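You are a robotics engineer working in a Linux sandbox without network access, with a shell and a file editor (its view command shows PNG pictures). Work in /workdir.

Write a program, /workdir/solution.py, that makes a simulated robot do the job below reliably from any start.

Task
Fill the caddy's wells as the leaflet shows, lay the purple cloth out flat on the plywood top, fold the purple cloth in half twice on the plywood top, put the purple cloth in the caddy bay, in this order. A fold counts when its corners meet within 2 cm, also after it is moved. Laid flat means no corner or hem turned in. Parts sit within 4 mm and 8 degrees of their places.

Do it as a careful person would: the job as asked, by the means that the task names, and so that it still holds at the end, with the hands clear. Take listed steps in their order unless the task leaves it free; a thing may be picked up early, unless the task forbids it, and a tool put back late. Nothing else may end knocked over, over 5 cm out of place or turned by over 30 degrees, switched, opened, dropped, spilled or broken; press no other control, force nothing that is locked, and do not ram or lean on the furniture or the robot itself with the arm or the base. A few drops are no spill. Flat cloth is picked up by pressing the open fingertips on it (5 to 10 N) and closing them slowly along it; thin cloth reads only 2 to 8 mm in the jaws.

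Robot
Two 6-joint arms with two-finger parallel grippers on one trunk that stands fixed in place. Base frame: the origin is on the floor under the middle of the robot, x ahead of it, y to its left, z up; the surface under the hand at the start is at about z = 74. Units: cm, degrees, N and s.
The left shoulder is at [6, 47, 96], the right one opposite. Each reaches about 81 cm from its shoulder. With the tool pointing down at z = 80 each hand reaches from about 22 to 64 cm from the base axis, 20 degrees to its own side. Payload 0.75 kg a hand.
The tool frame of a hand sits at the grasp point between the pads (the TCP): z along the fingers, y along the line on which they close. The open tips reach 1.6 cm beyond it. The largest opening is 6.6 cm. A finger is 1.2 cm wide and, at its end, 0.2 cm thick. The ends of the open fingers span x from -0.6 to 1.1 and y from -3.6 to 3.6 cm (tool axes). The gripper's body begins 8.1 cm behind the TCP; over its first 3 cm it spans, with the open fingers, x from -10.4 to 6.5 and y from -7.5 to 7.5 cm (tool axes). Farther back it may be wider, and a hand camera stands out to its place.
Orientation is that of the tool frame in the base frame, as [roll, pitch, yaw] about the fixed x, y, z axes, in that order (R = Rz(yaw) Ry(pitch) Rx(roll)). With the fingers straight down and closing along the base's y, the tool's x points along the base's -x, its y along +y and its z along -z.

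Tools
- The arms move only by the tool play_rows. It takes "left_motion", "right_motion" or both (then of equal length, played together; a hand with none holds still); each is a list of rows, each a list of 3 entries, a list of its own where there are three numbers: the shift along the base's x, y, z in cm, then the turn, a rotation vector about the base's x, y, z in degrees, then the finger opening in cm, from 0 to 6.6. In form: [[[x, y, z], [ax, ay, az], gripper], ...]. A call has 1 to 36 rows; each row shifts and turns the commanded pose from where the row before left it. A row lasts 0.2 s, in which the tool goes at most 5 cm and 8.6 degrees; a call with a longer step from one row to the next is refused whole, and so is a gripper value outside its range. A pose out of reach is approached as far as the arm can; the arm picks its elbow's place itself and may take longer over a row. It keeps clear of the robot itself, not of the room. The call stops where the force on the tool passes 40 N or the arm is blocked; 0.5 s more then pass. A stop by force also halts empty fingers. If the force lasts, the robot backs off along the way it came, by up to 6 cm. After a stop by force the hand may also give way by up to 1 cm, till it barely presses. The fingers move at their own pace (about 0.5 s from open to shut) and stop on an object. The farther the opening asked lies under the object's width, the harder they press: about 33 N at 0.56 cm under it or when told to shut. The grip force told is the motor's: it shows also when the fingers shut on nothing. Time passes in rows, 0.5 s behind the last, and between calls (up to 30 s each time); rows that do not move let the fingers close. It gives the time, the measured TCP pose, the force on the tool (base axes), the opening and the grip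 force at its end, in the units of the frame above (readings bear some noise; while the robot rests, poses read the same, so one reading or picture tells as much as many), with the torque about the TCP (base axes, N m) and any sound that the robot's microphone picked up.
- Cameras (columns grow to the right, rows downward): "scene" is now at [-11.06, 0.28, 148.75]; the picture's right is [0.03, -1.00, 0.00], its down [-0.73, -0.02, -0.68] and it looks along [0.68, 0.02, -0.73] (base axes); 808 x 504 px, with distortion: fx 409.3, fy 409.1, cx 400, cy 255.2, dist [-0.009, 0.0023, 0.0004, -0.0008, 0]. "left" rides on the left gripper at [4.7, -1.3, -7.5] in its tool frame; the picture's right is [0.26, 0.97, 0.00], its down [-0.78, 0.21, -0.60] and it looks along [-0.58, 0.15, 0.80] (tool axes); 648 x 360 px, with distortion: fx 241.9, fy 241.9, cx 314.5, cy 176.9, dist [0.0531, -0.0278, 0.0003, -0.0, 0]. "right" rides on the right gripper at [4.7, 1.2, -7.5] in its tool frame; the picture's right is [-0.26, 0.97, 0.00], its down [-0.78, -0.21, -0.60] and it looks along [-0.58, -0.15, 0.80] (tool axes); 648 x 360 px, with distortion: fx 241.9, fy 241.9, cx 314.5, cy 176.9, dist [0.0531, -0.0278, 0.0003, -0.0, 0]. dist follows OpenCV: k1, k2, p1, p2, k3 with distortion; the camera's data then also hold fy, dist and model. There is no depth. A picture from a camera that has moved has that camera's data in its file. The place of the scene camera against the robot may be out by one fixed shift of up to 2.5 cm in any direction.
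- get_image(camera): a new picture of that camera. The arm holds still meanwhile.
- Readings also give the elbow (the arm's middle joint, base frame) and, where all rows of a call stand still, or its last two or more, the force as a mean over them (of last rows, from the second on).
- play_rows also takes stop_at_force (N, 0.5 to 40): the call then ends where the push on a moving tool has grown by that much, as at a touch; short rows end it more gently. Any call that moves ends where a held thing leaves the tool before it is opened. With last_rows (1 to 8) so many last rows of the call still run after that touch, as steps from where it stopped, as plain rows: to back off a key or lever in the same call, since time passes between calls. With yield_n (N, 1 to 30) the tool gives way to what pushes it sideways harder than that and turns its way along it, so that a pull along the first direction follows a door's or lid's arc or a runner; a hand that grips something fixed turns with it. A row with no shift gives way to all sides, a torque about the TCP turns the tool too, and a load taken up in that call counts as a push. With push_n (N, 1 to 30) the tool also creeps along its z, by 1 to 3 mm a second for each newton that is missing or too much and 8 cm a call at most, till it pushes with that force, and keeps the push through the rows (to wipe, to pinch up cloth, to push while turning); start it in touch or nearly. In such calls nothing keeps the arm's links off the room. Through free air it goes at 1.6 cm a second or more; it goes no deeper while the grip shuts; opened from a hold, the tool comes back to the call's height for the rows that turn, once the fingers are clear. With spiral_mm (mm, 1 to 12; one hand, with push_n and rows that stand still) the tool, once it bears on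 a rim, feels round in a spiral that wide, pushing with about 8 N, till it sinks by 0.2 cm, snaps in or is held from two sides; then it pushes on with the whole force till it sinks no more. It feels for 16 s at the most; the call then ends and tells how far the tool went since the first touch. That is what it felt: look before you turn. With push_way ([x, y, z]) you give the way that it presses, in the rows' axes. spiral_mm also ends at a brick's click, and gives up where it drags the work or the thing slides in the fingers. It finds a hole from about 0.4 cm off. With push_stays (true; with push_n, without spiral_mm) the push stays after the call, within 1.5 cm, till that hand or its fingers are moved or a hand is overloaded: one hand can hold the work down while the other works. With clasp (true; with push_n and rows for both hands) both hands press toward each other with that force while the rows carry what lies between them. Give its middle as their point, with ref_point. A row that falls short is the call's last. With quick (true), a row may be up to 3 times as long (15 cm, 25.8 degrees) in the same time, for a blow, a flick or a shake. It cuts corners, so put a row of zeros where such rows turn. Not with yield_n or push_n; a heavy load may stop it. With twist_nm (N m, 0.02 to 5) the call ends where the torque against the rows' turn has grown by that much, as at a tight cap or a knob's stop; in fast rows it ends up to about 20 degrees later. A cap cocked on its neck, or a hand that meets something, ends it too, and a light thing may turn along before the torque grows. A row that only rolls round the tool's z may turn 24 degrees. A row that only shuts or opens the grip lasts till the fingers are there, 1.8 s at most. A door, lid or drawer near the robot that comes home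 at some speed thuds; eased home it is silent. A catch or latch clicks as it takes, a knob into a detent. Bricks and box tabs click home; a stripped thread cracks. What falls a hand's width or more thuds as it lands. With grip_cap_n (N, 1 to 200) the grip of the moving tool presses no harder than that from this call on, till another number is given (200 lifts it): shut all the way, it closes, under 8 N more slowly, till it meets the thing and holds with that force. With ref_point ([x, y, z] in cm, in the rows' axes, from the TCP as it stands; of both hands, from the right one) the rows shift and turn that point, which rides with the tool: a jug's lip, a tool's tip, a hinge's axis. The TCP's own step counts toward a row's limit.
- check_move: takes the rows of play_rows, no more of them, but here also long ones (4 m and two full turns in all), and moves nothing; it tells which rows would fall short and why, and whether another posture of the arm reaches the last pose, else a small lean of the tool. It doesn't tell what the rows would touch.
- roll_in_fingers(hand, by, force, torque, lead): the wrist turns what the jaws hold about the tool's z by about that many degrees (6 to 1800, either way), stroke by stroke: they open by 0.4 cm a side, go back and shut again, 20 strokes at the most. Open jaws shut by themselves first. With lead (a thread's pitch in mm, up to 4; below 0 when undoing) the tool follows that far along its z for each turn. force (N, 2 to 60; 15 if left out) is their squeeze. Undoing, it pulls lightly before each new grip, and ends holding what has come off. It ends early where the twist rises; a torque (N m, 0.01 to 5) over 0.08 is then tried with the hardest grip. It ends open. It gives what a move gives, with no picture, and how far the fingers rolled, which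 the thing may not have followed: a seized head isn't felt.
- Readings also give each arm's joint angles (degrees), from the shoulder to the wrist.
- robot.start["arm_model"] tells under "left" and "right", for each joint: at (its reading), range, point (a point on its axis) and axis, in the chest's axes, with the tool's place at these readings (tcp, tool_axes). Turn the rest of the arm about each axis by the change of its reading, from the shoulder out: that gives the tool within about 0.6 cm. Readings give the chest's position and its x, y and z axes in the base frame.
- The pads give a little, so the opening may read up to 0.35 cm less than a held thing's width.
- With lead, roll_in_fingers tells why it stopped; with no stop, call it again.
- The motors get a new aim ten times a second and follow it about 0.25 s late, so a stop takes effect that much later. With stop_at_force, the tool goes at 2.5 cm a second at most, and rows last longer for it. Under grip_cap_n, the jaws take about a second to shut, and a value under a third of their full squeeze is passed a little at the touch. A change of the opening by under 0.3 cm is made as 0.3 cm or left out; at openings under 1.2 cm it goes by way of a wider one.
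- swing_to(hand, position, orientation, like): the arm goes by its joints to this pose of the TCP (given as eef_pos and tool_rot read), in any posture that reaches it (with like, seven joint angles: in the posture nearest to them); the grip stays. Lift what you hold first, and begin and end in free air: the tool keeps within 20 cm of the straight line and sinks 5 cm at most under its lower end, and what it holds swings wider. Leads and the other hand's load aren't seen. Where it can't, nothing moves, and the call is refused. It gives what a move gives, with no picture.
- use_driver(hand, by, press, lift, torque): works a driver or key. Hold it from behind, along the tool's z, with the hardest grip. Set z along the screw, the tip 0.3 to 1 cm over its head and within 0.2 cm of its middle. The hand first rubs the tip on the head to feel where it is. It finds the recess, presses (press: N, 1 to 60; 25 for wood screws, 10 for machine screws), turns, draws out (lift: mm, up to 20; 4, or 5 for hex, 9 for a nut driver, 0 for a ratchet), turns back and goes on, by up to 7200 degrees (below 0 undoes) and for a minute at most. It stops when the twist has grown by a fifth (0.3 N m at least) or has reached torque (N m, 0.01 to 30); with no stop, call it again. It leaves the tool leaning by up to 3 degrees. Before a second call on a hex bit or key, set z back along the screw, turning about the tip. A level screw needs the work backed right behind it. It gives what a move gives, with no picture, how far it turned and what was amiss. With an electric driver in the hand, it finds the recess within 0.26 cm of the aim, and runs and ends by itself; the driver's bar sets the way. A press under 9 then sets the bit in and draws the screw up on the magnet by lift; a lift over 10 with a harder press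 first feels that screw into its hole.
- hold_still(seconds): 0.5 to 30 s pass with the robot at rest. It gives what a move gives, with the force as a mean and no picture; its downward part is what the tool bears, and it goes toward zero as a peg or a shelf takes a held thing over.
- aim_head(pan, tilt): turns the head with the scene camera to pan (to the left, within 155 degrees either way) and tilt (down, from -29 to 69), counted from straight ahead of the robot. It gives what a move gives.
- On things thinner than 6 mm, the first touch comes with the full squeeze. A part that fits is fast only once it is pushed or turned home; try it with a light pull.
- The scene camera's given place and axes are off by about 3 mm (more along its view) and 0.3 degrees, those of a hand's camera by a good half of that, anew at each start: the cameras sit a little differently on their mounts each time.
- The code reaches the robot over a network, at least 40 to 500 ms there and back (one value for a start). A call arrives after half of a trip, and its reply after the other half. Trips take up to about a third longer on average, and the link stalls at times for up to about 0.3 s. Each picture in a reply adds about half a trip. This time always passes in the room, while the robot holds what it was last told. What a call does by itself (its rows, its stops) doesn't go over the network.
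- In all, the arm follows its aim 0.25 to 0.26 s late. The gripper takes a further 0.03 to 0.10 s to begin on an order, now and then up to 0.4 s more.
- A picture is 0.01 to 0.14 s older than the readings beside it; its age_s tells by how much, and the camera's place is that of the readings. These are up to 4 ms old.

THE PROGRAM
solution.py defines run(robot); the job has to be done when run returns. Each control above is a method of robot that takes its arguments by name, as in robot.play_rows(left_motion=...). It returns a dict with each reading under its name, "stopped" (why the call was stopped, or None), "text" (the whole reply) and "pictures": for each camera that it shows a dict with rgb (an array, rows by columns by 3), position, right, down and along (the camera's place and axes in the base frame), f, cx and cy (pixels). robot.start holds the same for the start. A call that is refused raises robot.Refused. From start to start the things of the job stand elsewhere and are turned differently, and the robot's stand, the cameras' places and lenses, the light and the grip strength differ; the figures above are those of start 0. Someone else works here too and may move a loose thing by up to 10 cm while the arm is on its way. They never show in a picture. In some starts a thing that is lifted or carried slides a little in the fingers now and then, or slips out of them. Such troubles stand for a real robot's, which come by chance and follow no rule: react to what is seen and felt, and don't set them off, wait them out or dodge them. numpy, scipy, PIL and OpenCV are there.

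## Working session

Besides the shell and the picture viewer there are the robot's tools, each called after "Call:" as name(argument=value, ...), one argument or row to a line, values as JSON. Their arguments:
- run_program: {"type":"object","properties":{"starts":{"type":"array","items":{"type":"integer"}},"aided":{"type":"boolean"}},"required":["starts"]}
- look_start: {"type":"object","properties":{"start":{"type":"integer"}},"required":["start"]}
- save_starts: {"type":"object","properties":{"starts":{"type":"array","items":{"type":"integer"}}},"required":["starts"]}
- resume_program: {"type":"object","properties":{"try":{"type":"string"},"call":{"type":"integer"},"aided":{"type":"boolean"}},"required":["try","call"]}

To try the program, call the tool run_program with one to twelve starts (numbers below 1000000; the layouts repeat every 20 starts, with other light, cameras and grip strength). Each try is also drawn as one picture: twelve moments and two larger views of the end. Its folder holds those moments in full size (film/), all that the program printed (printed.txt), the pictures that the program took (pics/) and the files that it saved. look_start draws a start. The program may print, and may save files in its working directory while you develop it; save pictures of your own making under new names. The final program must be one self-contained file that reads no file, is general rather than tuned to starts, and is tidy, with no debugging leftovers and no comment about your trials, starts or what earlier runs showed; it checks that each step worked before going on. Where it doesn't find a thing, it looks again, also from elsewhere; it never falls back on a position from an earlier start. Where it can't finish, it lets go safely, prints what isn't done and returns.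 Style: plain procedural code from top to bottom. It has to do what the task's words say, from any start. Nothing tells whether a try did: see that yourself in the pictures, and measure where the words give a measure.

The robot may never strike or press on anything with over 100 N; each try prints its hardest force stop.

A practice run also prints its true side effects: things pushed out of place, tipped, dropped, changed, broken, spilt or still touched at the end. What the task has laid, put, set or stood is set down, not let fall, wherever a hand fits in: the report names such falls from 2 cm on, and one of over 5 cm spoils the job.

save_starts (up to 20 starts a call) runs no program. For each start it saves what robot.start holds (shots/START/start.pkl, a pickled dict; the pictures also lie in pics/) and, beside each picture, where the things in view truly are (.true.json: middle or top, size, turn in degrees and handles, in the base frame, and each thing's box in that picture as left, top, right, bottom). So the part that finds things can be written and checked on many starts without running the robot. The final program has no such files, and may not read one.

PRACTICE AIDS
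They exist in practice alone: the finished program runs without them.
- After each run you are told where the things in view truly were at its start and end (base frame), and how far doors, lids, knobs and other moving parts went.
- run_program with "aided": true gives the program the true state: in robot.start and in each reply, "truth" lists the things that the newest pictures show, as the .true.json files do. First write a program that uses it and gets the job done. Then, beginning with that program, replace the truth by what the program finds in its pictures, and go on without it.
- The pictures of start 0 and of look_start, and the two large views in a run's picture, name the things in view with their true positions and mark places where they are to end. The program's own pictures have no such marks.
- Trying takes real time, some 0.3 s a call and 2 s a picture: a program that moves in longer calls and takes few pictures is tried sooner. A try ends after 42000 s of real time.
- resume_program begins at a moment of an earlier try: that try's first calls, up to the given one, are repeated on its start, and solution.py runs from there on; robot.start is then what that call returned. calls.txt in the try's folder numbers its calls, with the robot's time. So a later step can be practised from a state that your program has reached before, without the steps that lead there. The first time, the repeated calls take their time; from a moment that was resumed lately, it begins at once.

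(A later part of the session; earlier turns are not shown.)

```bash
cd /workdir; cat src/items.py src/grasp.py; sed -n 1,60p src/caddy.py; grep -n "green" runs/036_start67/log.txt | cut -c1-250 | head -40
```

```text
# --------------------------------------------------------------- the parts

# Each part is a stack of pieces: (diameter or two side lengths, foot, top, radius of the edges).
PARTS = {"tin": [((5.6,), 0.0, 3.75, 0.17), ((5.62,), 3.75, 4.8, 0.05)],
         "blue": [((4.48,), 0.0, 9.2, 0.2), ((4.18,), 9.2, 11.2, 0.14)],
         "green": [((3.8, 3.8), 0.0, 7.25, 0.4), ((2.1,), 7.25, 9.2, 0.08)],
         "red": [((2.6, 5.0), 0.0, 7.82, 0.38), ((2.1,), 7.82, 9.8, 0.1)],
         "teal": [((3.39,), 0.0, 8.0, 0.22), ((2.1,), 8.0, 10.0, 0.12)],
         "orange": [((2.48,), 0.0, 4.8, 0.2), ((2.1,), 4.8, 6.8, 0.08)],
         "white": [((4.2, 2.2), 0.0, 5.8, 0.33)]}


def piece_distance(piece, local):
    """Signed distance from points, in the part's own axes, to one piece of it."""
    size, foot, top, _ = piece
    rise = np.abs(local[..., 2] - (foot + top) / 2) - (top - foot) / 2
    if len(size) == 1:
        gaps = np.stack([np.hypot(local[..., 0], local[..., 1]) - size[0] / 2, rise], -1)
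    else:
        gaps = np.stack([np.abs(local[..., 0]) - size[0] / 2, np.abs(local[..., 1]) - size[1] / 2, rise], -1)
    return np.linalg.norm(np.maximum(gaps, 0), axis=-1) + np.minimum(gaps.max(-1), 0)


def piece_corners(piece):
    size, foot, top, _ = piece
    if len(size) == 1:
        ring = [direction(turn) * size[0] / 2 for turn in range(0, 360, 20)]
    else:
        ring = [(a * size[0] / 2, b * size[1] / 2) for a in (-1, 1) for b in (-1, 1)]
    return np.array([at_height(point, z) for point in ring for z in (foot, top)])


def piece_outline(piece, eye, step):
    """The outline of one piece, and its top rim if that is sharp, as seen from eye, with outward normals."""
    size, foot, top, radius = piece
    core = np.array(size) - 2 * radius
    low, high = foot + radius, top - radius
    found = []
    for z, way in ((low, -1), (high, 1)):
        rim = rim_edges((0, 0), core, z, step)
        side_seen = np.sum((eye - rim[:, :3]) * rim[:, 6:9], 1) > 0
        rim[:, 8] = way
        found.append(rim[side_seen != (way * (eye[2] - z) > 0)])
    if radius < 0.06 and eye[2] > high:
        found.append(rim[side_seen] * [1, 1, 1, 1, 1, 1, 1, 1, -1])
    if len(size) == 1:
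        spread = math.degrees(math.acos(min(1.0, core[0] / 2 / max(math.hypot(eye[0], eye[1]), 1e-6))))
        posts = [direction(heading(eye) + side * spread) * core[0] / 2 for side in (-1, 1) if spread > 0]
    else:
        posts = [np.array([a, b]) * core / 2 for a in (-1, 1) for b in (-1, 1)
                 if (a * eye[0] > core[0] / 2) != (b * eye[1] > core[1] / 2)]
    found += [line_edges(at_height(post, low), at_height(post, high), at_height(unit(post), 0), step) for post in posts]
    edges = np.vstack(found)
    normal = np.cross(edges[:, 3:6], eye - edges[:, :3])
    normal *= (np.sign(np.sum(normal * edges[:, 6:9], 1)) / np.linalg.norm(normal, axis=1))[:, None]
    return np.hstack([edges[:, :3] + radius * normal, edges[:, 3:6], normal])


def part_outline(name, pos, rot, eye, step=0.25):
    """The visible outlines of a part's pieces, in the base frame."""
    eye = rot.T @ (eye - pos)
    pieces = PARTS[name]
    found = []
    for piece in pieces:
        edges = piece_outline(piece, eye, step)
        way = eye - edges[:, :3]
        way /= np.linalg.norm(way, axis=1, keepdims=True)
        sight = edges[:, None, :3] + way[:, None] * np.arange(0.1, 9, 0.3)[:, None]
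        for other in pieces:
            if other is not piece:
                keep = piece_distance(other, sight).min(1) > -0.02
                edges, sight = edges[keep], sight[keep]
        found.append(edges)
    edges = np.vstack(found).reshape(-1, 3, 3) @ rot.T
    edges[:, 0] += pos
    return edges.reshape(-1, 9)


def blot_part(mask, cam, name, pos, rot, grow=0):
    for piece in PARTS[name]:
        blot(mask, cam, pos + piece_corners(piece) @ rot.T, grow)


def fit_part(cam, name, pos, rot, spread, reaches=(6, 4, 2.5, 2), pivot=0.0, start=None, above=-np.inf):
    """Lay a part's outline on the picture by a shift and a turn about its axis' point at height pivot.

    Outline points below the height above are left out. Gives its pose, the number of outline points that agree and their share."""
    colours = cv2.GaussianBlur(cam["rgb"].astype(np.float32), (0, 0), 0.6)
    prior = np.diag(1 / np.asarray(spread, float) ** 2)

    def placed(c):
        turned = rot_vec(c[3:]) @ rot
        return pos + c[:3] + (rot - turned)[:, 2] * pivot, turned

    change = np.zeros(6) if start is None else np.array(start, float)
    for reach in reaches:
        now_pos, now_rot = placed(change)
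        edges = part_outline(name, now_pos, now_rot, cam["pos"])
        pixels, normals = edge_pixels(cam, edges)
        use = visible(cam, pixels) & (edges[:, 2] > above) & ((edges[:, :3] - cam["pos"]) @ cam["axes"][2] > 1.5)
        if use.sum() < 12:
            return pos, rot, 0, 0.0
        steps, values = profiles(colours, pixels[use], normals[use], reach)
        offset, height = best_peak(steps, np.linalg.norm(values[:, 4:] - values[:, :-4], axis=2))
        contrast = height / (np.linalg.norm(values, axis=2).mean(1) + 20)
        weights = np.clip((contrast - 0.04) / 0.15, 0, 1) * 0.5
        local = (edges[use, :3] - now_pos) @ now_rot

        def pixels_of(c):
            trial_pos, trial_rot = placed(c)
            return project(cam, trial_pos + local @ trial_rot.T)

        change, _, miss = solve_edges(pixels_of, change, pixels[use] + normals[use] * offset[:, None],
                                      normals[use], weights, prior, np.zeros(6), 0.5 * reach)
    agree = (np.abs(miss) < 1.0) & (contrast > 0.08)
    fit_part.last = (edges[use], pixels[use] + normals[use] * offset[:, None], normals[use], weights, miss)  # DEV
    return *placed(change), int(agree.sum()), float(agree.mean())


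# --------------------------------------------------------- planning a grasp

PAD = np.array([0.45, 0.0, 0.5])
AZIMUTHS, TILTS = range(0, 360, 15), (-16, -8, 0, 8, 16, 24, 32, 39, 46, 53, 60)
CARRY_HEIGHT, PICK_SLACK, PLACE_SLACK, REGRASP_COST = 13.4, 0.9, 0.6, 4.0


def grasp_heights(name):
    """Heights over the part's foot at which the pads may hold it: low, high on the body, on the cap."""
    body, length = PARTS[name][0][2], PARTS[name][-1][2]
    low = max(CADDY_HEIGHT - BAY_FLOOR + 1.45, length - 4.8)
    cap = length - (0.3 if part_symmetry(name) else 0.55)
    return [low] + [body - 1.0] * (body - 1.0 > low + 0.5) + [cap] * (cap > body or length < 5)


def grasp_width(name, height, azimuth):
    """The part's width between the pads; None where they would not meet its faces squarely."""
    size = next(piece[0] for piece in PARTS[name] if height < piece[2])
    return size[0] if len(size) == 1 else None if azimuth % 90 else size[azimuth % 180 == 0]


def grasp_pose(pose, grasp):
    """The tool's pose for a grasp (height, tilt, azimuth) of a part that has this pose."""
    rot = pose[1] @ tool_rot(grasp[2], grasp[1])
    return pose[0] + pose[1][:, 2] * grasp[0] - rot @ PAD, rot


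def hover_distance(job, pose, lowest):
    """How far the tool has to draw back along its axis for a thing at the height lowest to clear the parts."""
    return min(20.0, (job["table"] + CARRY_HEIGHT - lowest) / max(-pose[1][2, 2], 0.3))


def grasp_costs(job, name, pose, slack, any_turn=False):
    """What each grasp of the part costs at this pose, by height, tilt and azimuth; inf where it can't be done."""
    heights = grasp_heights(name)
    costs = np.full((len(heights), len(TILTS), len(AZIMUTHS)), np.inf)
    for index in np.ndindex(costs.shape):
        grasp = (heights[index[0]], TILTS[index[1]], AZIMUTHS[index[2]])
        width = grasp_width(name, grasp[0], 90 if any_turn else grasp[2])
        tool = grasp_pose(pose, grasp)
        if width is None or tool[1][2, 2] > -0.45:
            continue
        q = joints_at(job, "right", *tool)
        margin = joint_margin(q)
        if margin < -2.5:
            continue
        hover = hover_distance(job, tool, tool[0][2] - 1.6)
        points = hand_points(min(width + 2 * slack, FULL_OPEN)) @ tool[1].T
        path = np.array([backed(tool, share * hover)[0] for share in (0, 0.15, 0.33, 0.6, 1)] + [tool[0] + h * UP for h in (3, 7, 12)])
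        ground = ground_clearance(job, tool[0] + points)
        own = ground if any_turn else part_distance(name, *pose, path[:3, None] + points).min(0)
        fingers, body = np.split(np.minimum(ground, own), [-len(BODY_POINTS)])
        if min(fingers.min(), body.min() - 0.3) < 0.05:
            continue
        around = clearance(job, path[:, None] + points, name).min()
        above = min(joint_margin(joints_at(job, "right", *high)) for high in (backed(tool, hover), raised(tool, CARRY_HEIGHT)))
        posture = 0.02 * abs(grasp[1]) + 0.006 * abs(q[5]) + 0.5 * max(0, 4 - margin) + 0.25 * max(0, -above)
        swing = 4 * (1 - pose[1][2, 2]) * max(0, abs(grasp[0] - 0.47 * PARTS[name][-1][2]) - 1.3)
        costs[index] = (posture + swing + 10 * max(0, 0.3 - fingers.min()) + 3 * max(0, 1.3 - body.min())
                        + 8 * max(0, 1.2 - around) ** 2 + 100 * max(0, 0.15 - around))
    return costs


def seating_costs(job, name):
    """The grasp costs at the part's well, with a liking for low grasps, a good view of the foot and a squared part."""
    costs = grasp_costs(job, name, well_pose(job, name), PLACE_SLACK) + 0.05 * np.maximum(0, 14 - np.array(TILTS))[:, None]
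    for row, height in zip(costs, grasp_heights(name)):
        row += 0.4 * height + 5.0 * (part_symmetry(name) > 0 and height > PARTS[name][0][2])
    return costs


def cheapest(name, costs):
    index = np.unravel_index(np.argmin(costs), costs.shape)
    return float(costs[index]), (grasp_heights(name)[index[0]], TILTS[index[1]], AZIMUTHS[index[2]])


def cheapest_transfer(name, here, there):
    """The best grasp that suits both places, and by how much the part ends up turned about its axis."""
    return min((*cheapest(name, here + np.roll(there, -turn // 15, 2)), turn) for turn in range(0, 360, part_symmetry(name) or 15))


def plan_transfer(job, name):
    """How to take a part and where to: into its well, or to the bay for a better grasp. None if there is no way."""
    pick, seat = grasp_costs(job, name, job["loose"][name], PICK_SLACK), seating_costs(job, name)
    cost, grasp, turn = cheapest_transfer(name, pick, seat)
    plan = {"cost": cost, "grasp": grasp, "turn": turn, "spot": None}
    for spot in ((-5.5, 0.0), (-3.0, 3.5), (-8.0, -3.5)):
        pose = (caddy_point(job["caddy"], *spot, BAY_FLOOR), np.eye(3))
        if plan["cost"] <= pick.min() + seat.min() + REGRASP_COST + 1.0:
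            break
        if clearance(job, pose[0][None] + UP, name)[0] < 3.9:
            continue
        stop = grasp_costs(job, name, pose, PICK_SLACK, any_turn=True)
        for turn in AZIMUTHS:
            there = np.roll(stop, -turn // 15, 2)
            cost, grasp = cheapest(name, pick + there)
            cost += REGRASP_COST + cheapest_transfer(name, there, seat)[0]
            if cost < plan["cost"]:
                plan = {"cost": cost, "grasp": grasp, "turn": turn, "spot": pose[0]}
    note("plan", name, plan, "least", pick.min(), seat.min())
    return plan if plan["cost"] < 130 else None


# ------------------------------------------------- the caddy and its wells

CADDY_HALF, CADDY_HEIGHT, BAY_END, BAY_FLOOR, WALL = (16.6, 10.4), 3.0, 3.4, 0.4, 0.6
WELLS = {"tin": ((12.81, 6.42), (5.78,)), "blue": ((13.21, -0.81), (4.67,)), "green": ((13.2, -7.23), (3.97, 4.0)),
         "red": ((6.61, 6.81), (2.8, 5.22)), "teal": ((6.81, 0.79), (3.58,)), "orange": ((6.81, -3.83), (2.68,)),
         "white": ((6.81, -8.14), (4.39, 2.41))}


def line_edges(a, b, normal, step):
    count = max(2, int(np.linalg.norm(np.subtract(b, a)) / step))
    share = (np.arange(count)[:, None] + 0.5) / count
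    points = np.array(a, float) + share * np.subtract(b, a)
    return np.hstack([points, np.tile(unit(np.subtract(b, a)), (count, 1)), np.tile(normal, (count, 1))])


def rim_edges(middle, size, z, step):
    """Points round a circle or a rectangle: place, tangent and outward normal in each row."""
    if len(size) == 1:
        turn = np.linspace(0, 2 * np.pi, max(12, int(np.pi * size[0] / step)), endpoint=False)
        out = np.stack([np.cos(turn), np.sin(turn), 0 * turn], 1)
        return np.hstack([at_height(middle, z) + out * size[0] / 2, np.cross(UP, out), out])
    sides = []
    for out in np.array([[1.0, 0, 0], [0, 1, 0], [-1, 0, 0], [0, -1, 0]]):
        along = np.cross(UP, out)
        half = np.array([size[0], size[1], 0]) / 2
        mid = at_height(middle, z) + out * half
        sides.append(line_edges(mid - along * (half - 0.15), mid + along * (half - 0.15), out, step))
    return np.vstack(sides)


def caddy_edges(caddy, eye, spacing=1.0):
    """The caddy's edges as seen from eye, with normals that point to the brighter side."""
    turn = rot_z(caddy["yaw"])
    local_eye = turn.T @ (eye - caddy["pos"])
    step = spacing * min(max(0.02 * local_eye[2] - 0.05, 0.2), 0.45)
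    parts = [rim_edges(middle, size, CADDY_HEIGHT, step) for middle, size in WELLS.values()]
    top = rim_edges((0, 0), 2 * np.array(CADDY_HALF), CADDY_HEIGHT, 1.6 * step)
    facing = np.sum((local_eye - top[:, :3]) * top[:, 6:9], 1) > 0
    foot = top[facing] - [0, 0, CADDY_HEIGHT, 0, 0, 0, 0, 0, 0]
    brow = top[facing & (top[:, 0] > BAY_END)] * [1, 1, 1, 1, 1, 1, -1, -1, -1]
    inner = CADDY_HALF[1] - WALL - 0.3
    parts += [top[~facing], foot, brow,
              line_edges((BAY_END, -inner, CADDY_HEIGHT), (BAY_END, inner, CADDY_HEIGHT), (1, 0, 0), step)]
    edges = np.vstack(parts).reshape(-1, 3, 3) @ turn.T
    edges[:, 0] += caddy["pos"]
    firmness = np.ones(len(edges))
    start = sum(len(part) for part in parts[:-3])
    firmness[start:start + len(foot)] = 0.15
    return edges.reshape(-1, 9), firmness


def edge_field(cam, blur):
    """Brightness gradients, flattened so that weak and strong edges count alike."""
    level = cv2.GaussianBlur(np.log(grey_of(cam) + 8), (0, 0), blur)
    field = np.dstack([cv2.Sobel(level, cv2.CV_32F, 1, 0), cv2.Sobel(level, cv2.CV_32F, 0, 1)]) * (blur / 8)
    field /= np.linalg.norm(field, axis=2, keepdims=True) + 0.05
    if "hidden" in cam:
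        field[cam["hidden"] > 0] = 0
22:[34 61 136] search green 1.0 False 1.06 [22.75, -43.75, 74.0]
23:[34 61 136] search green 1.0 True 0.94 [21.45, -41.02, 75.9]
34:[34 61 137] survey {'blue': ([1.0, -0.34, 0.0], 0, 0), 'red': ([-0.2, 0.01, 0.0], 0, -4), 'teal': ([-0.0, -0.09, 0.0], 0, 0), 'green': ([0.35, -0.34, 0.0], 0, -4), 'orange': ([-0.0, -0.19, 0.0], 0, 0), 'tin': ([0.45, -0.14, 0.0], 0, 0), 'white': (
75:[71 122 307] plan green {'cost': 6.968840851658012, 'grasp': (8.899999999999999, 0, 300), 'turn': 150, 'spot': array([29.56643362, -5.22999171, 74.4       ])} least 0.07 2.46
76:[73 128 320] refine green [22.17, -43.52, 74.2] 63.73 [(117, 0.9140625)] 0.55 0.86
78:[75 129 325] refine green [22.14, -43.53, 74.18] 63.88 [(104, 0.8524590163934426)] 0.5 0.8
79:[75 129 325] approached green ([-0.25, -0.13, 0.18], 0, 0)
83:[80 139 352] load green [-0.03, 0.07, 0.09] [-0.07, 0.11, 0.39] (73, 0.948051948051948) ([0.07, -0.04, 0.17], 1, 1)
84:[82 141 360] load green [0.01, -0.0, -0.01] [-0.08, 0.0, 0.02] (74, 0.961038961038961) ([0.03, -0.07, 0.1], 1, 1)
86:[85 146 374] plan green {'cost': 2.718851940683767, 'grasp': (4.3999999999999995, 8, 270), 'turn': 180, 'spot': None} least 0.0 2.46
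87:[87 149 381] refine green [29.85, -5.15, 74.45] 150.31 [(112, 0.9256198347107438)] 0.57 0.84
89:[89 151 386] refine green [29.87, -5.14, 74.48] 148.66 [(111, 0.925)] 0.55 0.83
90:[89 151 386] approached green ([-0.0, -0.07, 0.08], 0, 0)
95:[94 159 408] load green [-0.07, 0.07, -0.13] [-0.06, 0.01, 0.02] (59, 0.6941176470588235) ([0.21, -0.11, -0.05], 1, 0)
98:[97 163 418] load green [-0.02, -0.0, 0.02] [-0.05, 0.03, 0.05] (55, 0.6470588235294118) ([0.17, -0.09, -0.04], 1, 0)
106:[103 172 443] seated? green 38 0.48 true ([0.0, 1.43, 1.4], 24, 0, 'caddy', [36.0, -5.0], -90.0)
108:[105 175 449] seated? green 26 0.32 true ([0.0, 1.43, 1.4], 24, 0, 'caddy', [36.0, -5.0], -90.0)
114:[110 181 465] search green 1.0 False 0.99 [49.1, -11.2, 74.0]
115:[110 181 465] search green 1.0 True 1.02 [46.96, -12.89, 75.9]
125:[112 187 476] seated? green 22 0.28 true ([0.0, 1.43, 1.4], 24, 0, 'caddy', [36.0, -5.0], -90.0)
126:[112 187 476] survey {'red': ([-0.2, 0.01, 0.0], 0, -4), 'teal': ([-0.0, -0.09, 0.0], 0, 0), 'orange': ([-0.0, -0.19, 0.0], 0, 0), 'white': ([0.1, -0.24, 0.0], 0, -22), 'green': ([0.9, -0.29, -1.8], 24, 15)}
127:[112 187 476] plan green {'cost': 3.8818808234518825, 'grasp': (6.25, 8, 90), 'turn': 0, 'spot': None} least 0.39 2.46
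128:[114 191 485] refine green [49.49, -9.99, 73.96] 29.94 [(45, 0.36885245901639346)] 0.37 0.7
134:[119 199 505] search green 1.0 False 0.99 [49.25, -11.25, 74.0]
135:[119 199 505] search green 1.0 True 1.02 [46.81, -12.94, 75.9]
145:[121 205 516] seated? green 29 0.36 true ([0.0, 1.43, 1.4], 24, 0, 'caddy', [36.0, -5.0], -90.0)
146:[121 205 516] survey {'red': ([-0.2, 0.01, 0.0], 0, -4), 'teal': ([-0.0, -0.09, 0.0], 0, 0), 'orange': ([-0.0, -0.19, 0.0], 0, 0), 'white': ([0.1, -0.49, 0.0], 0, -22), 'green': ([1.05, -0.34, -1.8], 24, 15)}
147:[121 205 517] plan green {'cost': 3.9341772859585467, 'grasp': (4.3999999999999995, 8, 90), 'turn': 0, 'spot': None} least 0.39 2.46
148:[123 209 526] refine green [49.45, -10.07, 74.0] 27.84 [(33, 0.2727272727272727)] 0.37 0.7
154:[128 217 546] search green 1.0 False 0.99 [49.1, -11.2, 74.0]
155:[128 217 546] search green 1.0 True 1.02 [46.56, -12.82, 75.9]
165:[130 222 557] seated? green 20 0.25 true ([0.0, 1.43, 1.4], 24, 0, 'caddy', [36.0, -5.0], -90.0)
166:[130 222 557] survey {'red': ([-0.2, 0.01, 0.0], 0, -4), 'teal': ([-0.0, -0.09, 0.0], 0, 0), 'orange': ([-0.0, -0.19, 0.0], 0, 0), 'white': ([0.1, -0.49, 0.0], 0, -22), 'green': ([0.9, -0.29, -1.8], 24, 15)}
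167:[130 222 558] plan green {'cost': 3.8816929881042013, 'grasp': (6.25, 8, 90), 'turn': 0, 'spot': None} least 0.39 2.46
168:[132 226 566] refine green [49.59, -10.06, 73.98] 36.19 [(37, 0.30833333333333335)] 0.37 0.67
174:[137 234 584] search green 1.0 False 0.99 [49.14, -11.29, 74.0]
175:[137 234 585] search green 1.0 True 1.02 [46.72, -12.86, 75.9]
185:[139 240 597] seated? green 29 0.36 true ([0.0, 1.43, 1.4], 24, 0, 'caddy', [36.0, -5.0], -90.0)
186:[139 240 597] survey {'red': ([-0.2, 0.01, 0.0], 0, -4), 'teal': ([-0.0, -0.09, 0.0], 0, 0), 'orange': ([-0.0, -0.19, 0.0], 0, 0), 'white': ([0.35, -0.49, 0.0], 0, -22), 'green': ([0.94, -0.38, -1.8], 24, 30)}
344:[284 460 1264] END the cloth is untouched, and these parts are not in their wells: green
```

```bash
cd /workdir; sed -n 86,110p runs/036_start67/log.txt | cut -c1-250; echo; grep -h -E "in by|down\?" runs/0{24,35,36}_*/log.txt | awk '{print}' | cut -c1-190 | grep -E "down\?" | sed -E 's/^\[[^]]*\] //' | sort -k2 -n | tail -22; echo; grep -h -E "in by" runs/0{24,35,36}_*/log.txt | sed -E 's/^\[[^]]*\] //' | awk '$4>0.2' | sort -k4 -n | cut -c1-130
```

```text
[85 146 374] plan green {'cost': 2.718851940683767, 'grasp': (4.3999999999999995, 8, 270), 'turn': 180, 'spot': None} least 0.0 2.46
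[87 149 381] refine green [29.85, -5.15, 74.45] 150.31 [(112, 0.9256198347107438)] 0.57 0.84
[88 151 384] arrive [[0.0, 0.04, 0.11]]
[89 151 386] refine green [29.87, -5.14, 74.48] 148.66 [(111, 0.925)] 0.55 0.83
[89 151 386] approached green ([-0.0, -0.07, 0.08], 0, 0)
[90 154 391] at grasp [0.05, -0.04, 0.03] [-5.5, -9.5, 3.7]
[91 155 394] closed 3.63 3.8
[92 157 400] withdrawn [0.02, -0.1, -0.31]
[94 159 408] load slipped? (59, 0.6941176470588235) (63, 0.7325581395348837) [-0.07, 0.07, -0.18] [-0.06, 0.17, 0.0]
[94 159 408] load green [-0.07, 0.07, -0.13] [-0.06, 0.01, 0.02] (59, 0.6941176470588235) ([0.21, -0.11, -0.05], 1, 0)
[94 159 408] sight [(71, 0.82), (71, 0.82)] caddy moved [-0.02, -0.01, 0.0] -0.29 cam [0.0, 0.0, -0.19]
[97 163 418] load slipped? (55, 0.6470588235294118) (62, 0.7126436781609196) [0.02, -0.01, -0.33] [-0.07, 0.11, 0.01]
[97 163 418] load green [-0.02, -0.0, 0.02] [-0.05, 0.03, 0.05] (55, 0.6470588235294118) ([0.17, -0.09, -0.04], 1, 0)
[97 163 418] sight [(46, 0.49), (46, 0.49)] caddy moved [0.05, 0.05, 0.0] -0.53 cam [-0.01, -0.01, -0.16]
[97 163 418] entry [0.19, 0.29, 1.25] [0.21, -0.05, 0.24] true ([0.0, 0.13, 4.1], 1, 0, 'caddy', [36.0, -5.0], -90.0)
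[98 166 424] in by 0.8? 0.35 [2.9, 2.0, 7.9] true ([-0.1, -0.07, 2.5], 1, 0, 'caddy', [36.0, -5.0], -90.0)
[99 167 428] in by 1.3? 0.44 [1.9, 1.4, 9.9] true ([0.0, 0.13, 2.4], 4, 0, 'caddy', [36.0, -5.0], -90.0)
[100 168 433] down? 1.13 [-0.3, 2.8, 11.6] true ([0.0, 1.23, 1.6], 19, -1, 'caddy', [36.0, -5.0], -90.0)
[102 172 442] withdrawn [-0.2, -0.04, -0.19]
[103 172 443] sight [(58, 0.68), (57, 0.66)] caddy moved [-0.0, 0.02, 0.0] -0.02 cam [0.0, -0.0, -0.05]
[103 172 443] seated? green 38 0.48 true ([0.0, 1.43, 1.4], 24, 0, 'caddy', [36.0, -5.0], -90.0)
[105 175 449] sight [(149, 0.91), (148, 0.91)] caddy moved [-0.05, -0.05, 0.0] -0.05 cam [0.01, 0.01, -0.04]
[105 175 449] seated? green 26 0.32 true ([0.0, 1.43, 1.4], 24, 0, 'caddy', [36.0, -5.0], -90.0)
[110 181 464] track caddy [0.01, 0.16, 0.0] -0.14 224 0.75
[110 181 464] search red 1.0 False 1.12 [43.0, -39.5, 74.0]

down? 0.22 [2.2, 1.2, 3.8] true ([-0.11, 0.11, 0.3], 0, 0, 'caddy', [46.0, -15.0], -90.0)
down? 0.23 [-19.6, -7.6, 2.2] true ([-0.1, 0.03, 0.4], 1, 0, 'caddy', [46.0, -5.0], -90.0)
down? 0.23 [0.3, 1.1, 2.8] true ([0.09, 0.11, 0.2], 0, 0, 'caddy', [41.0, -5.0], -90.0)
down? 0.23 [0.9, 1.6, 2.1] true ([0.89, 3.59, 0.4], 31, 86, 'caddy', [41.2, 0.2], -90.0)
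down? 0.24 [2.6, 1.2, 4.3] true ([-0.21, 0.04, 0.4], 1, 0, 'caddy', [41.0, 0.0], -90.0)
down? 0.24 [3.6, 2.2, 3.1] true ([-0.11, -0.02, 0.3], 0, 0, 'caddy', [46.1, -19.9], -90.0)
down? 0.25 [1.4, 1.8, 4.0] true ([0.0, 0.03, 0.5], 1, -1, 'caddy', [41.0, -5.0], -90.0)
down? 0.26 [-6.5, -7.3, 4.4] true ([0.09, -0.02, 0.2], 0, 0, 'caddy', [36.1, -4.9], -90.0)
down? 0.27 [-0.3, -0.8, 9.1] true ([-0.11, 0.04, 0.1], 2, 0, 'caddy', [46.0, -5.0], -90.0)
down? 0.27 [1.8, 1.5, 3.2] true ([-0.1, -0.07, 0.6], 1, 0, 'caddy', [36.1, -4.9], -90.0)
down? 0.28 [2.4, 2.1, 3.4] true ([-0.11, 0.08, 0.3], 0, 0, 'caddy', [46.0, -20.0], -90.0)
down? 0.29 [3.0, 4.4, 5.9] true ([-0.01, 0.09, -0.0], 1, 0, 'caddy', [36.0, -5.0], -90.0)
down? 0.3 [1.5, 1.6, 3.1] true ([-0.01, -0.11, 0.2], 1, 2, 'caddy', [41.0, -5.0], -90.0)
down? 0.3 [1.6, 0.7, 3.9] true ([-0.01, 0.11, 0.3], 0, 0, 'caddy', [36.1, -4.9], -90.0)
down? 0.31 [1.9, 1.1, 3.9] true ([0.09, 0.01, 0.4], 0, 0, 'caddy', [51.2, -9.9], -90.0)
down? 0.32 [-1.8, -0.2, 3.2] true ([-0.01, -0.01, 0.3], 1, 1, 'caddy', [51.1, -9.9], -90.0)
down? 0.33 [1.0, 1.6, 3.4] true ([-0.11, -0.07, 0.3], 1, 0, 'caddy', [41.0, -5.0], -90.0)
down? 0.34 [-3.0, -4.5, 2.9] true ([0.09, 0.09, 0.6], 0, 0, 'caddy', [46.0, -5.0], -90.0)
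down? 0.35 [1.6, 2.6, 3.4] true ([-0.11, 0.01, 0.3], 1, 0, 'caddy', [36.1, -4.9], -90.0)
down? 0.45 [-0.8, -1.4, 3.8] true ([0.09, 0.08, 0.5], 0, 0, 'caddy', [41.1, 0.1], -90.0)
down? 1.13 [-0.3, 2.8, 11.6] true ([0.0, 1.23, 1.6], 19, -1, 'caddy', [36.0, -5.0], -90.0)
down? 1.55 [-6.3, -6.2, 10.2] true ([0.6, -0.17, 2.1], 16, 1, 'caddy', [51.2, -9.9], -90.0)

in by 0.8? 0.21 [0.9, 2.9, 3.6] true ([-0.11, -0.01, 1.9], 2, 1, 'caddy', [41.0, 0.0], -90.0)
in by 0.8? 0.22 [1.7, 0.2, 4.6] true ([-0.01, -0.06, 2.1], 1, 0, 'caddy', [46.0, -10.0], -90.0)
in by 0.8? 0.22 [1.8, 0.4, 2.0] true ([-0.01, 0.01, 2.0], 0, 0, 'caddy', [41.0, -5.0], -90.0)
in by 0.8? 0.22 [2.8, 3.3, 4.0] true ([-0.11, 0.08, 2.0], 0, 0, 'caddy', [46.0, -20.0], -90.0)
in by 0.8? 0.23 [1.9, 4.1, 3.1] true ([0.09, 0.09, 2.0], 0, 0, 'caddy', [46.1, -4.9], -90.0)
in by 0.8? 0.24 [2.5, 1.8, 6.8] true ([-0.11, -0.09, 2.0], 2, 0, 'caddy', [36.3, -4.7], -90.0)
in by 0.8? 0.25 [0.1, 0.8, 3.4] true ([-0.01, -0.01, 1.9], 1, 2, 'caddy', [41.0, -5.0], -90.0)
in by 0.8? 0.27 [1.4, 1.6, 4.6] true ([-0.11, -0.06, 2.0], 1, 0, 'caddy', [36.1, -4.9], -90.0)
in by 0.8? 0.29 [1.5, 0.9, 3.8] true ([0.09, -0.09, 2.0], 1, 0, 'caddy', [36.1, -4.9], -90.0)
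in by 0.8? 0.29 [3.0, 1.9, 4.1] true ([0.09, 0.04, 2.1], 1, 0, 'caddy', [46.1, -4.9], -90.0)
in by 0.8? 0.3 [1.1, 1.1, 3.5] true ([0.1, 0.13, 2.3], 1, 0, 'caddy', [36.1, -4.9], -90.0)
in by 0.8? 0.31 [-4.8, -5.3, 6.5] true ([0.09, 0.01, 2.0], 2, 0, 'caddy', [36.1, -4.9], -90.0)
in by 0.8? 0.32 [2.6, 1.1, 3.9] true ([-0.01, 0.11, 2.1], 0, 0, 'caddy', [36.1, -4.9], -90.0)
in by 0.8? 0.33 [-2.4, -1.0, 2.6] true ([0.1, 0.03, 2.4], 1, 0, 'caddy', [41.2, 0.2], -90.0)
in by 1.3? 0.33 [1.6, 0.3, 5.2] true ([0.09, 0.08, 1.9], 1, 0, 'caddy', [51.1, -9.9], -90.0)
in by 0.8? 0.34 [-5.7, -4.7, 3.9] true ([-0.01, -0.02, 2.2], 0, 0, 'caddy', [51.1, -9.9], -90.0)
in by 0.8? 0.35 [-5.5, -3.1, 8.7] true ([-0.1, -0.07, 2.5], 1, -1, 'caddy', [41.0, -10.0], -90.0)
in by 0.8? 0.35 [-6.6, -2.8, 6.2] true ([-0.2, -0.07, 2.4], 8, 5, 'caddy', [51.2, -9.9], -90.0)
in by 0.8? 0.35 [2.9, 2.0, 7.9] true ([-0.1, -0.07, 2.5], 1, 0, 'caddy', [36.0, -5.0], -90.0)
in by 0.8? 0.4 [-9.5, -6.0, 7.2] true ([-0.1, 0.03, 2.5], 5, 6, 'caddy', [51.2, -9.9], -90.0)
in by 0.8? 0.4 [0.5, 0.8, 8.7] true ([0.0, -0.17, 2.5], 1, -1, 'caddy', [41.0, -10.0], -90.0)
in by 0.8? 0.43 [2.8, 0.9, 3.7] true ([0.0, 0.03, 2.3], 1, 0, 'caddy', [46.0, -5.0], -90.0)
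in by 1.3? 0.44 [1.9, 1.4, 9.9] true ([0.0, 0.13, 2.4], 4, 0, 'caddy', [36.0, -5.0], -90.0)
in by 1.3? 0.45 [-8.1, -5.9, 9.1] true ([0.1, -0.07, 2.3], 10, 4, 'caddy', [51.2, -9.9], -90.0)
in by 0.8? 0.47 [-0.6, 0.2, 3.0] true ([0.09, 0.09, 2.2], 0, -1, 'caddy', [46.0, -5.0], -90.0)
in by 0.8? 0.48 [4.8, 4.0, 9.5] true ([-0.01, -0.06, 2.4], 3, 0, 'caddy', [41.3, 0.3], -90.0)
in by 1.3? 0.48 [-2.6, -3.7, 10.7] true ([-0.01, -0.09, 2.0], 2, 0, 'caddy', [36.3, -4.6], -90.0)
in by 0.8? 0.5 [-7.5, -3.9, 6.3] true ([-0.5, -0.17, 2.5], 4, 6, 'caddy', [51.2, -9.9], -90.0)
in by 0.8? 0.51 [-14.9, -6.8, 7.0] true ([-0.1, 0.03, 2.5], 2, 0, 'caddy', [46.0, -15.0], -90.0)
in by 0.8? 0.51 [-6.8, -3.5, 6.1] true ([0.0, -0.17, 2.5], 0, 0, 'caddy', [46.0, -5.0], -90.0)
in by 1.3? 0.52 [-1.3, -3.3, 11.4] true ([0.09, -0.09, 2.0], 2, 0, 'caddy', [36.2, -4.7], -90.0)
in by 0.8? 0.53 [-9.6, -10.3, 8.5] true ([-0.01, -0.06, 2.4], 2, 0, 'caddy', [41.3, 0.3], -90.0)
in by 0.8? 0.53 [-9.7, -7.3, 8.4] true ([-0.5, -0.07, 2.5], 2, 7, 'caddy', [51.2, -9.9], -90.0)
in by 0.8? 0.54 [3.9, 3.4, 8.9] true ([-0.01, 0.21, 2.4], 1, 0, 'caddy', [46.1, -15.0], -90.0)
in by 1.3? 0.54 [-9.1, -5.2, 8.5] true ([0.1, -0.07, 2.4], 7, 5, 'caddy', [51.2, -9.9], -90.0)
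in by 0.8? 0.55 [4.4, 3.8, 11.6] true ([0.19, 0.04, 2.5], 1, 0, 'caddy', [46.0, -10.0], -90.0)
in by 0.8? 0.56 [-11.8, -9.2, 9.3] true ([0.1, -0.07, 2.5], 1, -5, 'caddy', [51.2, -9.9], -90.0)
in by 0.8? 0.56 [-12.9, -18.0, 8.0] true ([0.19, -0.01, 2.5], 0, 0, 'caddy', [46.0, -5.0], -90.0)
in by 0.8? 0.56 [2.2, 1.4, 9.7] true ([0.19, 0.11, 2.4], 1, 0, 'caddy', [36.0, -5.0], -90.0)
in by 1.3? 0.56 [4.0, 2.7, 10.7] true ([0.09, 0.04, 2.3], 6, 1, 'caddy', [41.3, 0.3], -90.0)
in by 0.8? 0.58 [-9.7, -6.0, 6.6] true ([-0.0, -0.07, 2.5], 1, -3, 'caddy', [51.1, -9.9], -90.0)
in by 0.8? 0.59 [-13.0, -9.3, 8.6] true ([0.0, -0.27, 2.6], 1, -1, 'caddy', [41.0, -5.0], -90.0)
in by 0.8? 0.59 [-9.4, -6.6, 8.7] true ([-0.1, 0.13, 2.7], 8, 4, 'caddy', [51.2, -9.9], -90.0)
in by 0.8? 0.6 [-13.4, -15.4, 8.4] true ([0.09, 0.09, 2.5], 1, 0, 'caddy', [36.2, -4.7], -90.0)
in by 0.8? 0.6 [-13.5, -5.2, 4.6] true ([0.0, -0.07, 2.5], 1, 0, 'caddy', [46.0, -5.0], -90.0)
in by 0.8? 0.6 [-5.2, -2.9, 6.3] true ([0.1, -0.07, 2.5], 0, 0, 'caddy', [46.0, -5.0], -90.0)
in by 0.8? 0.61 [-2.9, -2.4, 11.0] true ([0.29, 0.24, 2.5], 0, 0, 'caddy', [41.1, 0.2], -90.0)
in by 0.8? 0.61 [2.3, 0.9, 7.0] true ([-0.01, 0.11, 2.5], 1, 0, 'caddy', [41.2, 0.2], -90.0)
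in by 0.8? 0.62 [-9.0, -7.7, 9.1] true ([0.2, 0.33, 2.5], 1, -3, 'caddy', [51.1, -9.9], -90.0)
in by 0.8? 0.62 [-9.8, -6.6, 8.5] true ([-0.3, -0.17, 2.6], 1, 8, 'caddy', [51.2, -9.9], -90.0)
in by 0.8? 0.63 [-10.7, -5.8, 8.0] true ([0.3, -0.07, 2.5], 3, -3, 'caddy', [51.1, -9.9], -90.0)
in by 0.8? 0.63 [-6.5, -5.8, 8.5] true ([-0.11, 0.14, 2.5], 0, 0, 'caddy', [41.1, 0.2], -90.0)
in by 1.3? 0.63 [-2.0, -0.6, 12.8] true ([0.1, -0.07, 2.5], 1, -1, 'caddy', [41.0, -10.0], -90.0)
in by 0.8? 0.65 [-7.6, -5.7, 7.4] true ([0.1, -0.17, 2.5], 1, -2, 'caddy', [51.1, -9.9], -90.0)
in by 0.8? 0.65 [1.2, 2.1, 5.5] true ([-0.11, -0.01, 2.4], 2, 2, 'caddy', [41.0, 0.0], -90.0)
in by 0.8? 0.65 [2.5, 1.4, 10.6] true ([0.19, 0.14, 2.5], 1, 0, 'caddy', [46.0, -15.0], -90.0)
in by 0.8? 0.66 [0.3, 1.1, 11.4] true ([0.29, 0.41, 2.6], 1, 0, 'caddy', [36.0, -5.0], -90.0)
in by 0.8? 0.66 [0.5, 1.0, 11.4] true ([0.19, 0.14, 2.5], 1, 0, 'caddy', [46.1, -4.9], -90.0)
in by 0.8? 0.66 [0.9, 2.4, 10.8] true ([-0.01, 0.44, 2.6], 0, 0, 'caddy', [41.2, 0.2], -90.0)
in by 0.8? 0.67 [-10.4, -9.3, 7.1] true ([-0.01, -0.06, 2.5], 0, 0, 'caddy', [46.0, -5.0], -90.0)
in by 0.8? 0.67 [-2.1, -2.2, 8.3] true ([-0.01, 0.09, 2.5], 2, 1, 'caddy', [41.0, 0.0], -90.0)
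in by 0.8? 0.67 [-8.0, -5.3, 6.4] true ([0.5, 0.03, 2.6], 2, -3, 'caddy', [51.1, -9.9], -90.0)
in by 0.8? 0.67 [6.5, 7.2, 11.8] true ([0.19, 0.41, 2.6], 2, 0, 'caddy', [36.0, -5.0], -90.0)
in by 0.8? 0.68 [5.7, 6.2, 12.1] true ([0.09, 0.51, 2.6], 2, 0, 'caddy', [36.0, -5.0], -90.0)
in by 0.8? 0.69 [-8.5, -4.5, 7.5] true ([0.0, -0.27, 2.6], 1, 0, 'caddy', [46.0, -5.0], -90.0)
in by 0.8? 0.69 [0.2, 0.7, 11.5] true ([0.09, 0.01, 2.4], 1, 0, 'caddy', [41.3, 0.4], -90.0)
in by 0.8? 0.69 [2.9, 2.6, 12.7] true ([0.09, 0.31, 2.6], 1, 0, 'caddy', [36.1, -4.9], -90.0)
in by 0.8? 0.7 [-1.7, -1.3, 10.4] true ([0.29, 0.51, 2.6], 2, 0, 'caddy', [36.0, -5.0], -90.0)
in by 0.8? 0.7 [-2.6, -2.6, 9.5] true ([-0.21, 0.01, 2.5], 4, 0, 'caddy', [36.3, -4.6], -90.0)
in by 0.8? 0.72 [-3.6, -3.3, 9.7] true ([0.09, 0.08, 2.3], 11, 0, 'caddy', [46.1, -19.9], -90.0)
in by 0.8? 0.73 [0.8, 0.7, 7.6] true ([-0.01, 0.19, 2.5], 2, 2, 'caddy', [41.0, 0.0], -90.0)
in by 0.8? 0.73 [2.0, 3.2, 6.5] true ([0.19, -0.21, 2.5], 3, 2, 'caddy', [41.0, 0.0], -90.0)
in by 0.8? 0.74 [11.7, 9.0, 8.2] true ([0.09, 0.09, 2.5], 2, 3, 'caddy', [41.0, 0.0], -90.0)
in by 0.8? 0.74 [2.1, 0.9, 7.3] true ([-0.13, 0.1, 2.5], 0, 5, 'caddy', [41.1, 0.3], -91.0)
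in by 0.8? 0.75 [0.7, 0.5, 7.6] true ([-0.21, -0.21, 2.6], 1, 2, 'caddy', [41.0, 0.0], -90.0)
in by 0.8? 0.75 [0.7, 1.4, 6.0] true ([-0.01, -0.11, 2.5], 2, 3, 'caddy', [41.0, 0.0], -90.0)
in by 0.8? 0.75 [12.4, 10.5, 6.8] true ([-0.13, 0.1, 2.5], 1, 5, 'caddy', [41.1, 0.3], -91.0)
in by 0.8? 0.75 [5.0, 5.1, 8.0] true ([-0.01, 0.19, 2.5], 1, 4, 'caddy', [41.0, 0.0], -90.0)
in by 0.8? 0.76 [1.5, 0.3, 6.7] true ([0.09, 0.09, 2.5], 2, 3, 'caddy', [41.0, 0.0], -90.0)
in by 0.8? 0.77 [4.1, 6.4, 12.0] true ([0.09, 0.19, 2.5], 0, 0, 'caddy', [46.0, -15.0], -90.0)
in by 0.8? 0.77 [4.2, 2.3, 8.6] true ([-0.13, 0.1, 2.5], 1, 6, 'caddy', [41.1, 0.3], -91.0)
in by 0.8? 0.79 [-2.4, 0.0, 13.1] true ([0.09, 0.14, 2.4], 4, 0, 'caddy', [36.1, -4.9], -90.0)
in by 0.8? 0.79 [1.5, 0.1, 12.1] true ([0.19, -0.01, 2.5], 0, 0, 'caddy', [46.0, -20.0], -90.0)
in by 0.8? 0.8 [-1.0, -0.8, 6.6] true ([-0.03, 0.01, 2.5], 1, 5, 'caddy', [41.1, 0.3], -91.0)
in by 0.8? 0.8 [-1.6, -1.4, 6.3] true ([-0.01, 0.09, 2.5], 3, 6, 'caddy', [46.1, -4.9], -90.0)
in by 0.8? 0.8 [-2.2, -4.8, 6.6] true ([-0.13, -0.1, 2.5], 1, 6, 'caddy', [41.1, 0.3], -91.0)
in by 0.8? 0.8 [0.8, 3.0, 5.5] true ([-0.21, -0.01, 2.5], 5, 6, 'caddy', [46.1, -4.9], -90.0)
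in by 0.8? 0.81 [-14.1, -8.9, 9.4] true ([0.09, 0.08, 2.5], 0, 0, 'caddy', [46.1, -4.9], -90.0)
in by 0.8? 0.81 [-2.8, -1.5, 10.2] true ([0.19, -0.01, 2.5], 0, 0, 'caddy', [46.0, -15.0], -90.0)
in by 0.8? 0.81 [1.8, 0.6, 8.3] true ([0.09, 0.29, 2.6], 2, 3, 'caddy', [41.0, 0.0], -90.0)
in by 0.8? 0.81 [4.3, 4.3, 15.3] true ([0.19, 0.21, 2.6], 2, 0, 'caddy', [36.3, -4.7], -90.0)
in by 0.8? 0.82 [9.8, 8.9, 7.9] true ([-0.22, -0.2, 2.6], 1, 5, 'caddy', [41.1, 0.3], -91.0)
in by 0.8? 0.83 [-10.4, -16.4, 8.2] true ([-0.01, -0.01, 2.6], 2, 7, 'caddy', [46.1, -4.9], -90.0)
in by 0.8? 0.83 [-5.7, -9.4, 7.6] true ([0.09, 0.19, 2.5], 1, 0, 'caddy', [41.0, 0.0], -90.0)
in by 0.8? 0.83 [4.6, 4.5, 7.8] true ([-0.32, -0.3, 2.6], 1, 5, 'caddy', [41.1, 0.3], -91.0)
in by 0.8? 0.84 [2.2, 1.5, 8.4] true ([-0.43, 0.1, 2.6], 0, 5, 'caddy', [41.1, 0.3], -91.0)
in by 0.8? 0.84 [4.1, 4.2, 7.6] true ([-0.23, 0.1, 2.6], 1, 5, 'caddy', [41.1, 0.3], -91.0)
in by 0.8? 0.84 [5.9, 6.1, 13.8] true ([-0.01, 0.31, 2.6], 3, 0, 'caddy', [36.1, -4.9], -90.0)
in by 0.8? 0.85 [-0.3, -0.1, 8.0] true ([-0.23, 0.3, 2.6], 0, 5, 'caddy', [41.1, 0.3], -91.0)
in by 0.8? 0.85 [-2.5, -1.1, 13.6] true ([0.19, -0.06, 2.5], 1, 1, 'caddy', [36.1, -4.9], -90.0)
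in by 0.8? 0.85 [1.2, 0.3, 7.5] true ([-0.41, 0.29, 2.6], 1, 3, 'caddy', [41.0, 0.0], -90.0)
in by 0.8? 0.85 [1.4, 1.6, 6.0] true ([-0.43, 0.1, 2.6], 1, 4, 'caddy', [41.1, 0.3], -91.0)
in by 0.8? 0.85 [3.7, 2.7, 7.5] true ([-0.23, 0.2, 2.6], 1, 5, 'caddy', [41.1, 0.3], -91.0)
in by 0.8? 0.86 [3.4, 3.4, 14.0] true ([-0.01, 0.11, 2.5], 2, 0, 'caddy', [36.1, -4.9], -90.0)
in by 0.8? 0.87 [-3.0, -2.6, 12.4] true ([0.19, -0.06, 2.5], 0, 0, 'caddy', [36.1, -4.9], -90.0)
in by 0.8? 0.87 [-4.9, -5.4, 7.4] true ([-0.01, -0.01, 2.5], 1, 6, 'caddy', [46.1, -4.9], -90.0)
in by 0.8? 0.87 [1.2, 1.0, 8.8] true ([-0.23, 0.1, 2.6], 0, -24, 'caddy', [41.1, 0.3], -91.0)
in by 0.8? 0.88 [-2.1, -2.8, 7.4] true ([-0.23, 0.0, 2.6], 0, -26, 'caddy', [41.1, 0.3], -91.0)
in by 0.8? 0.88 [-8.2, -8.5, 4.4] true ([-0.03, 0.31, 2.6], 0, -25, 'caddy', [41.1, 0.3], -91.0)
in by 0.8? 0.88 [2.6, 2.5, 7.4] true ([-0.21, 0.19, 2.6], 2, 2, 'caddy', [41.0, 0.0], -90.0)
in by 0.8? 0.89 [-2.7, -1.8, 8.2] true ([0.07, -0.09, 2.6], 0, -23, 'caddy', [41.1, 0.3], -91.0)
in by 0.8? 0.89 [-5.1, -4.6, 8.1] true ([-0.13, 0.2, 2.6], 1, -27, 'caddy', [41.1, 0.3], -91.0)
in by 0.8? 0.89 [2.2, 1.9, 7.9] true ([-0.13, 0.1, 2.6], 0, -27, 'caddy', [41.1, 0.3], -91.0)
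in by 0.8? 0.9 [-0.6, 1.5, 15.1] true ([0.09, 0.24, 2.4], 2, 0, 'caddy', [46.1, -5.0], -90.0)
in by 0.8? 0.92 [-5.2, -5.9, 8.5] true ([0.09, 0.39, 2.6], 0, -16, 'caddy', [41.0, 0.0], -90.0)
in by 0.8? 0.93 [-0.8, -1.2, 8.9] true ([-0.01, 0.59, 2.6], 0, -16, 'caddy', [41.0, 0.0], -90.0)
in by 0.8? 0.93 [-0.8, -1.6, 9.6] true ([-0.43, 0.1, 2.6], 1, -16, 'caddy', [41.1, 0.2], -91.0)
in by 0.8? 0.94 [-0.6, -1.1, 7.0] true ([-0.13, 0.2, 2.6], 1, -17, 'caddy', [41.1, 0.2], -91.0)
in by 0.8? 0.94 [-1.3, -2.7, 6.0] true ([-0.33, 0.4, 2.6], 1, -17, 'caddy', [41.1, 0.2], -91.0)
in by 0.8? 0.94 [-1.4, 0.3, 12.9] true ([0.49, 0.14, 2.5], 2, 1, 'caddy', [36.1, -4.9], -90.0)
in by 0.8? 0.95 [2.6, 1.9, 8.8] true ([-0.24, 0.6, 2.6], 1, -17, 'caddy', [41.1, 0.2], -91.0)
in by 0.8? 0.97 [-8.3, -13.3, 7.3] true ([0.39, 0.19, 2.6], 0, 6, 'caddy', [46.1, -4.9], -90.0)
in by 0.8? 0.99 [-5.1, -5.9, 5.1] true ([0.09, 0.49, 2.6], 1, 6, 'caddy', [46.1, -4.9], -90.0)
in by 0.8? 1.02 [-10.7, -18.6, 8.3] true ([0.09, 0.19, 2.5], 2, 0, 'caddy', [36.0, -5.0], -90.0)
in by 0.8? 1.08 [-4.2, -2.9, 14.0] true ([-0.21, 0.09, 2.4], 5, 0, 'caddy', [41.1, -9.9], -90.0)
in by 0.8? 1.17 [-3.6, -2.6, 13.9] true ([-0.01, 0.09, 2.4], 3, 0, 'caddy', [36.1, -4.9], -90.0)
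in by 0.8? 1.52 [-4.5, -2.6, 21.5] true ([0.29, 0.14, 2.3], 9, 0, 'caddy', [36.5, -4.5], -90.0)
```

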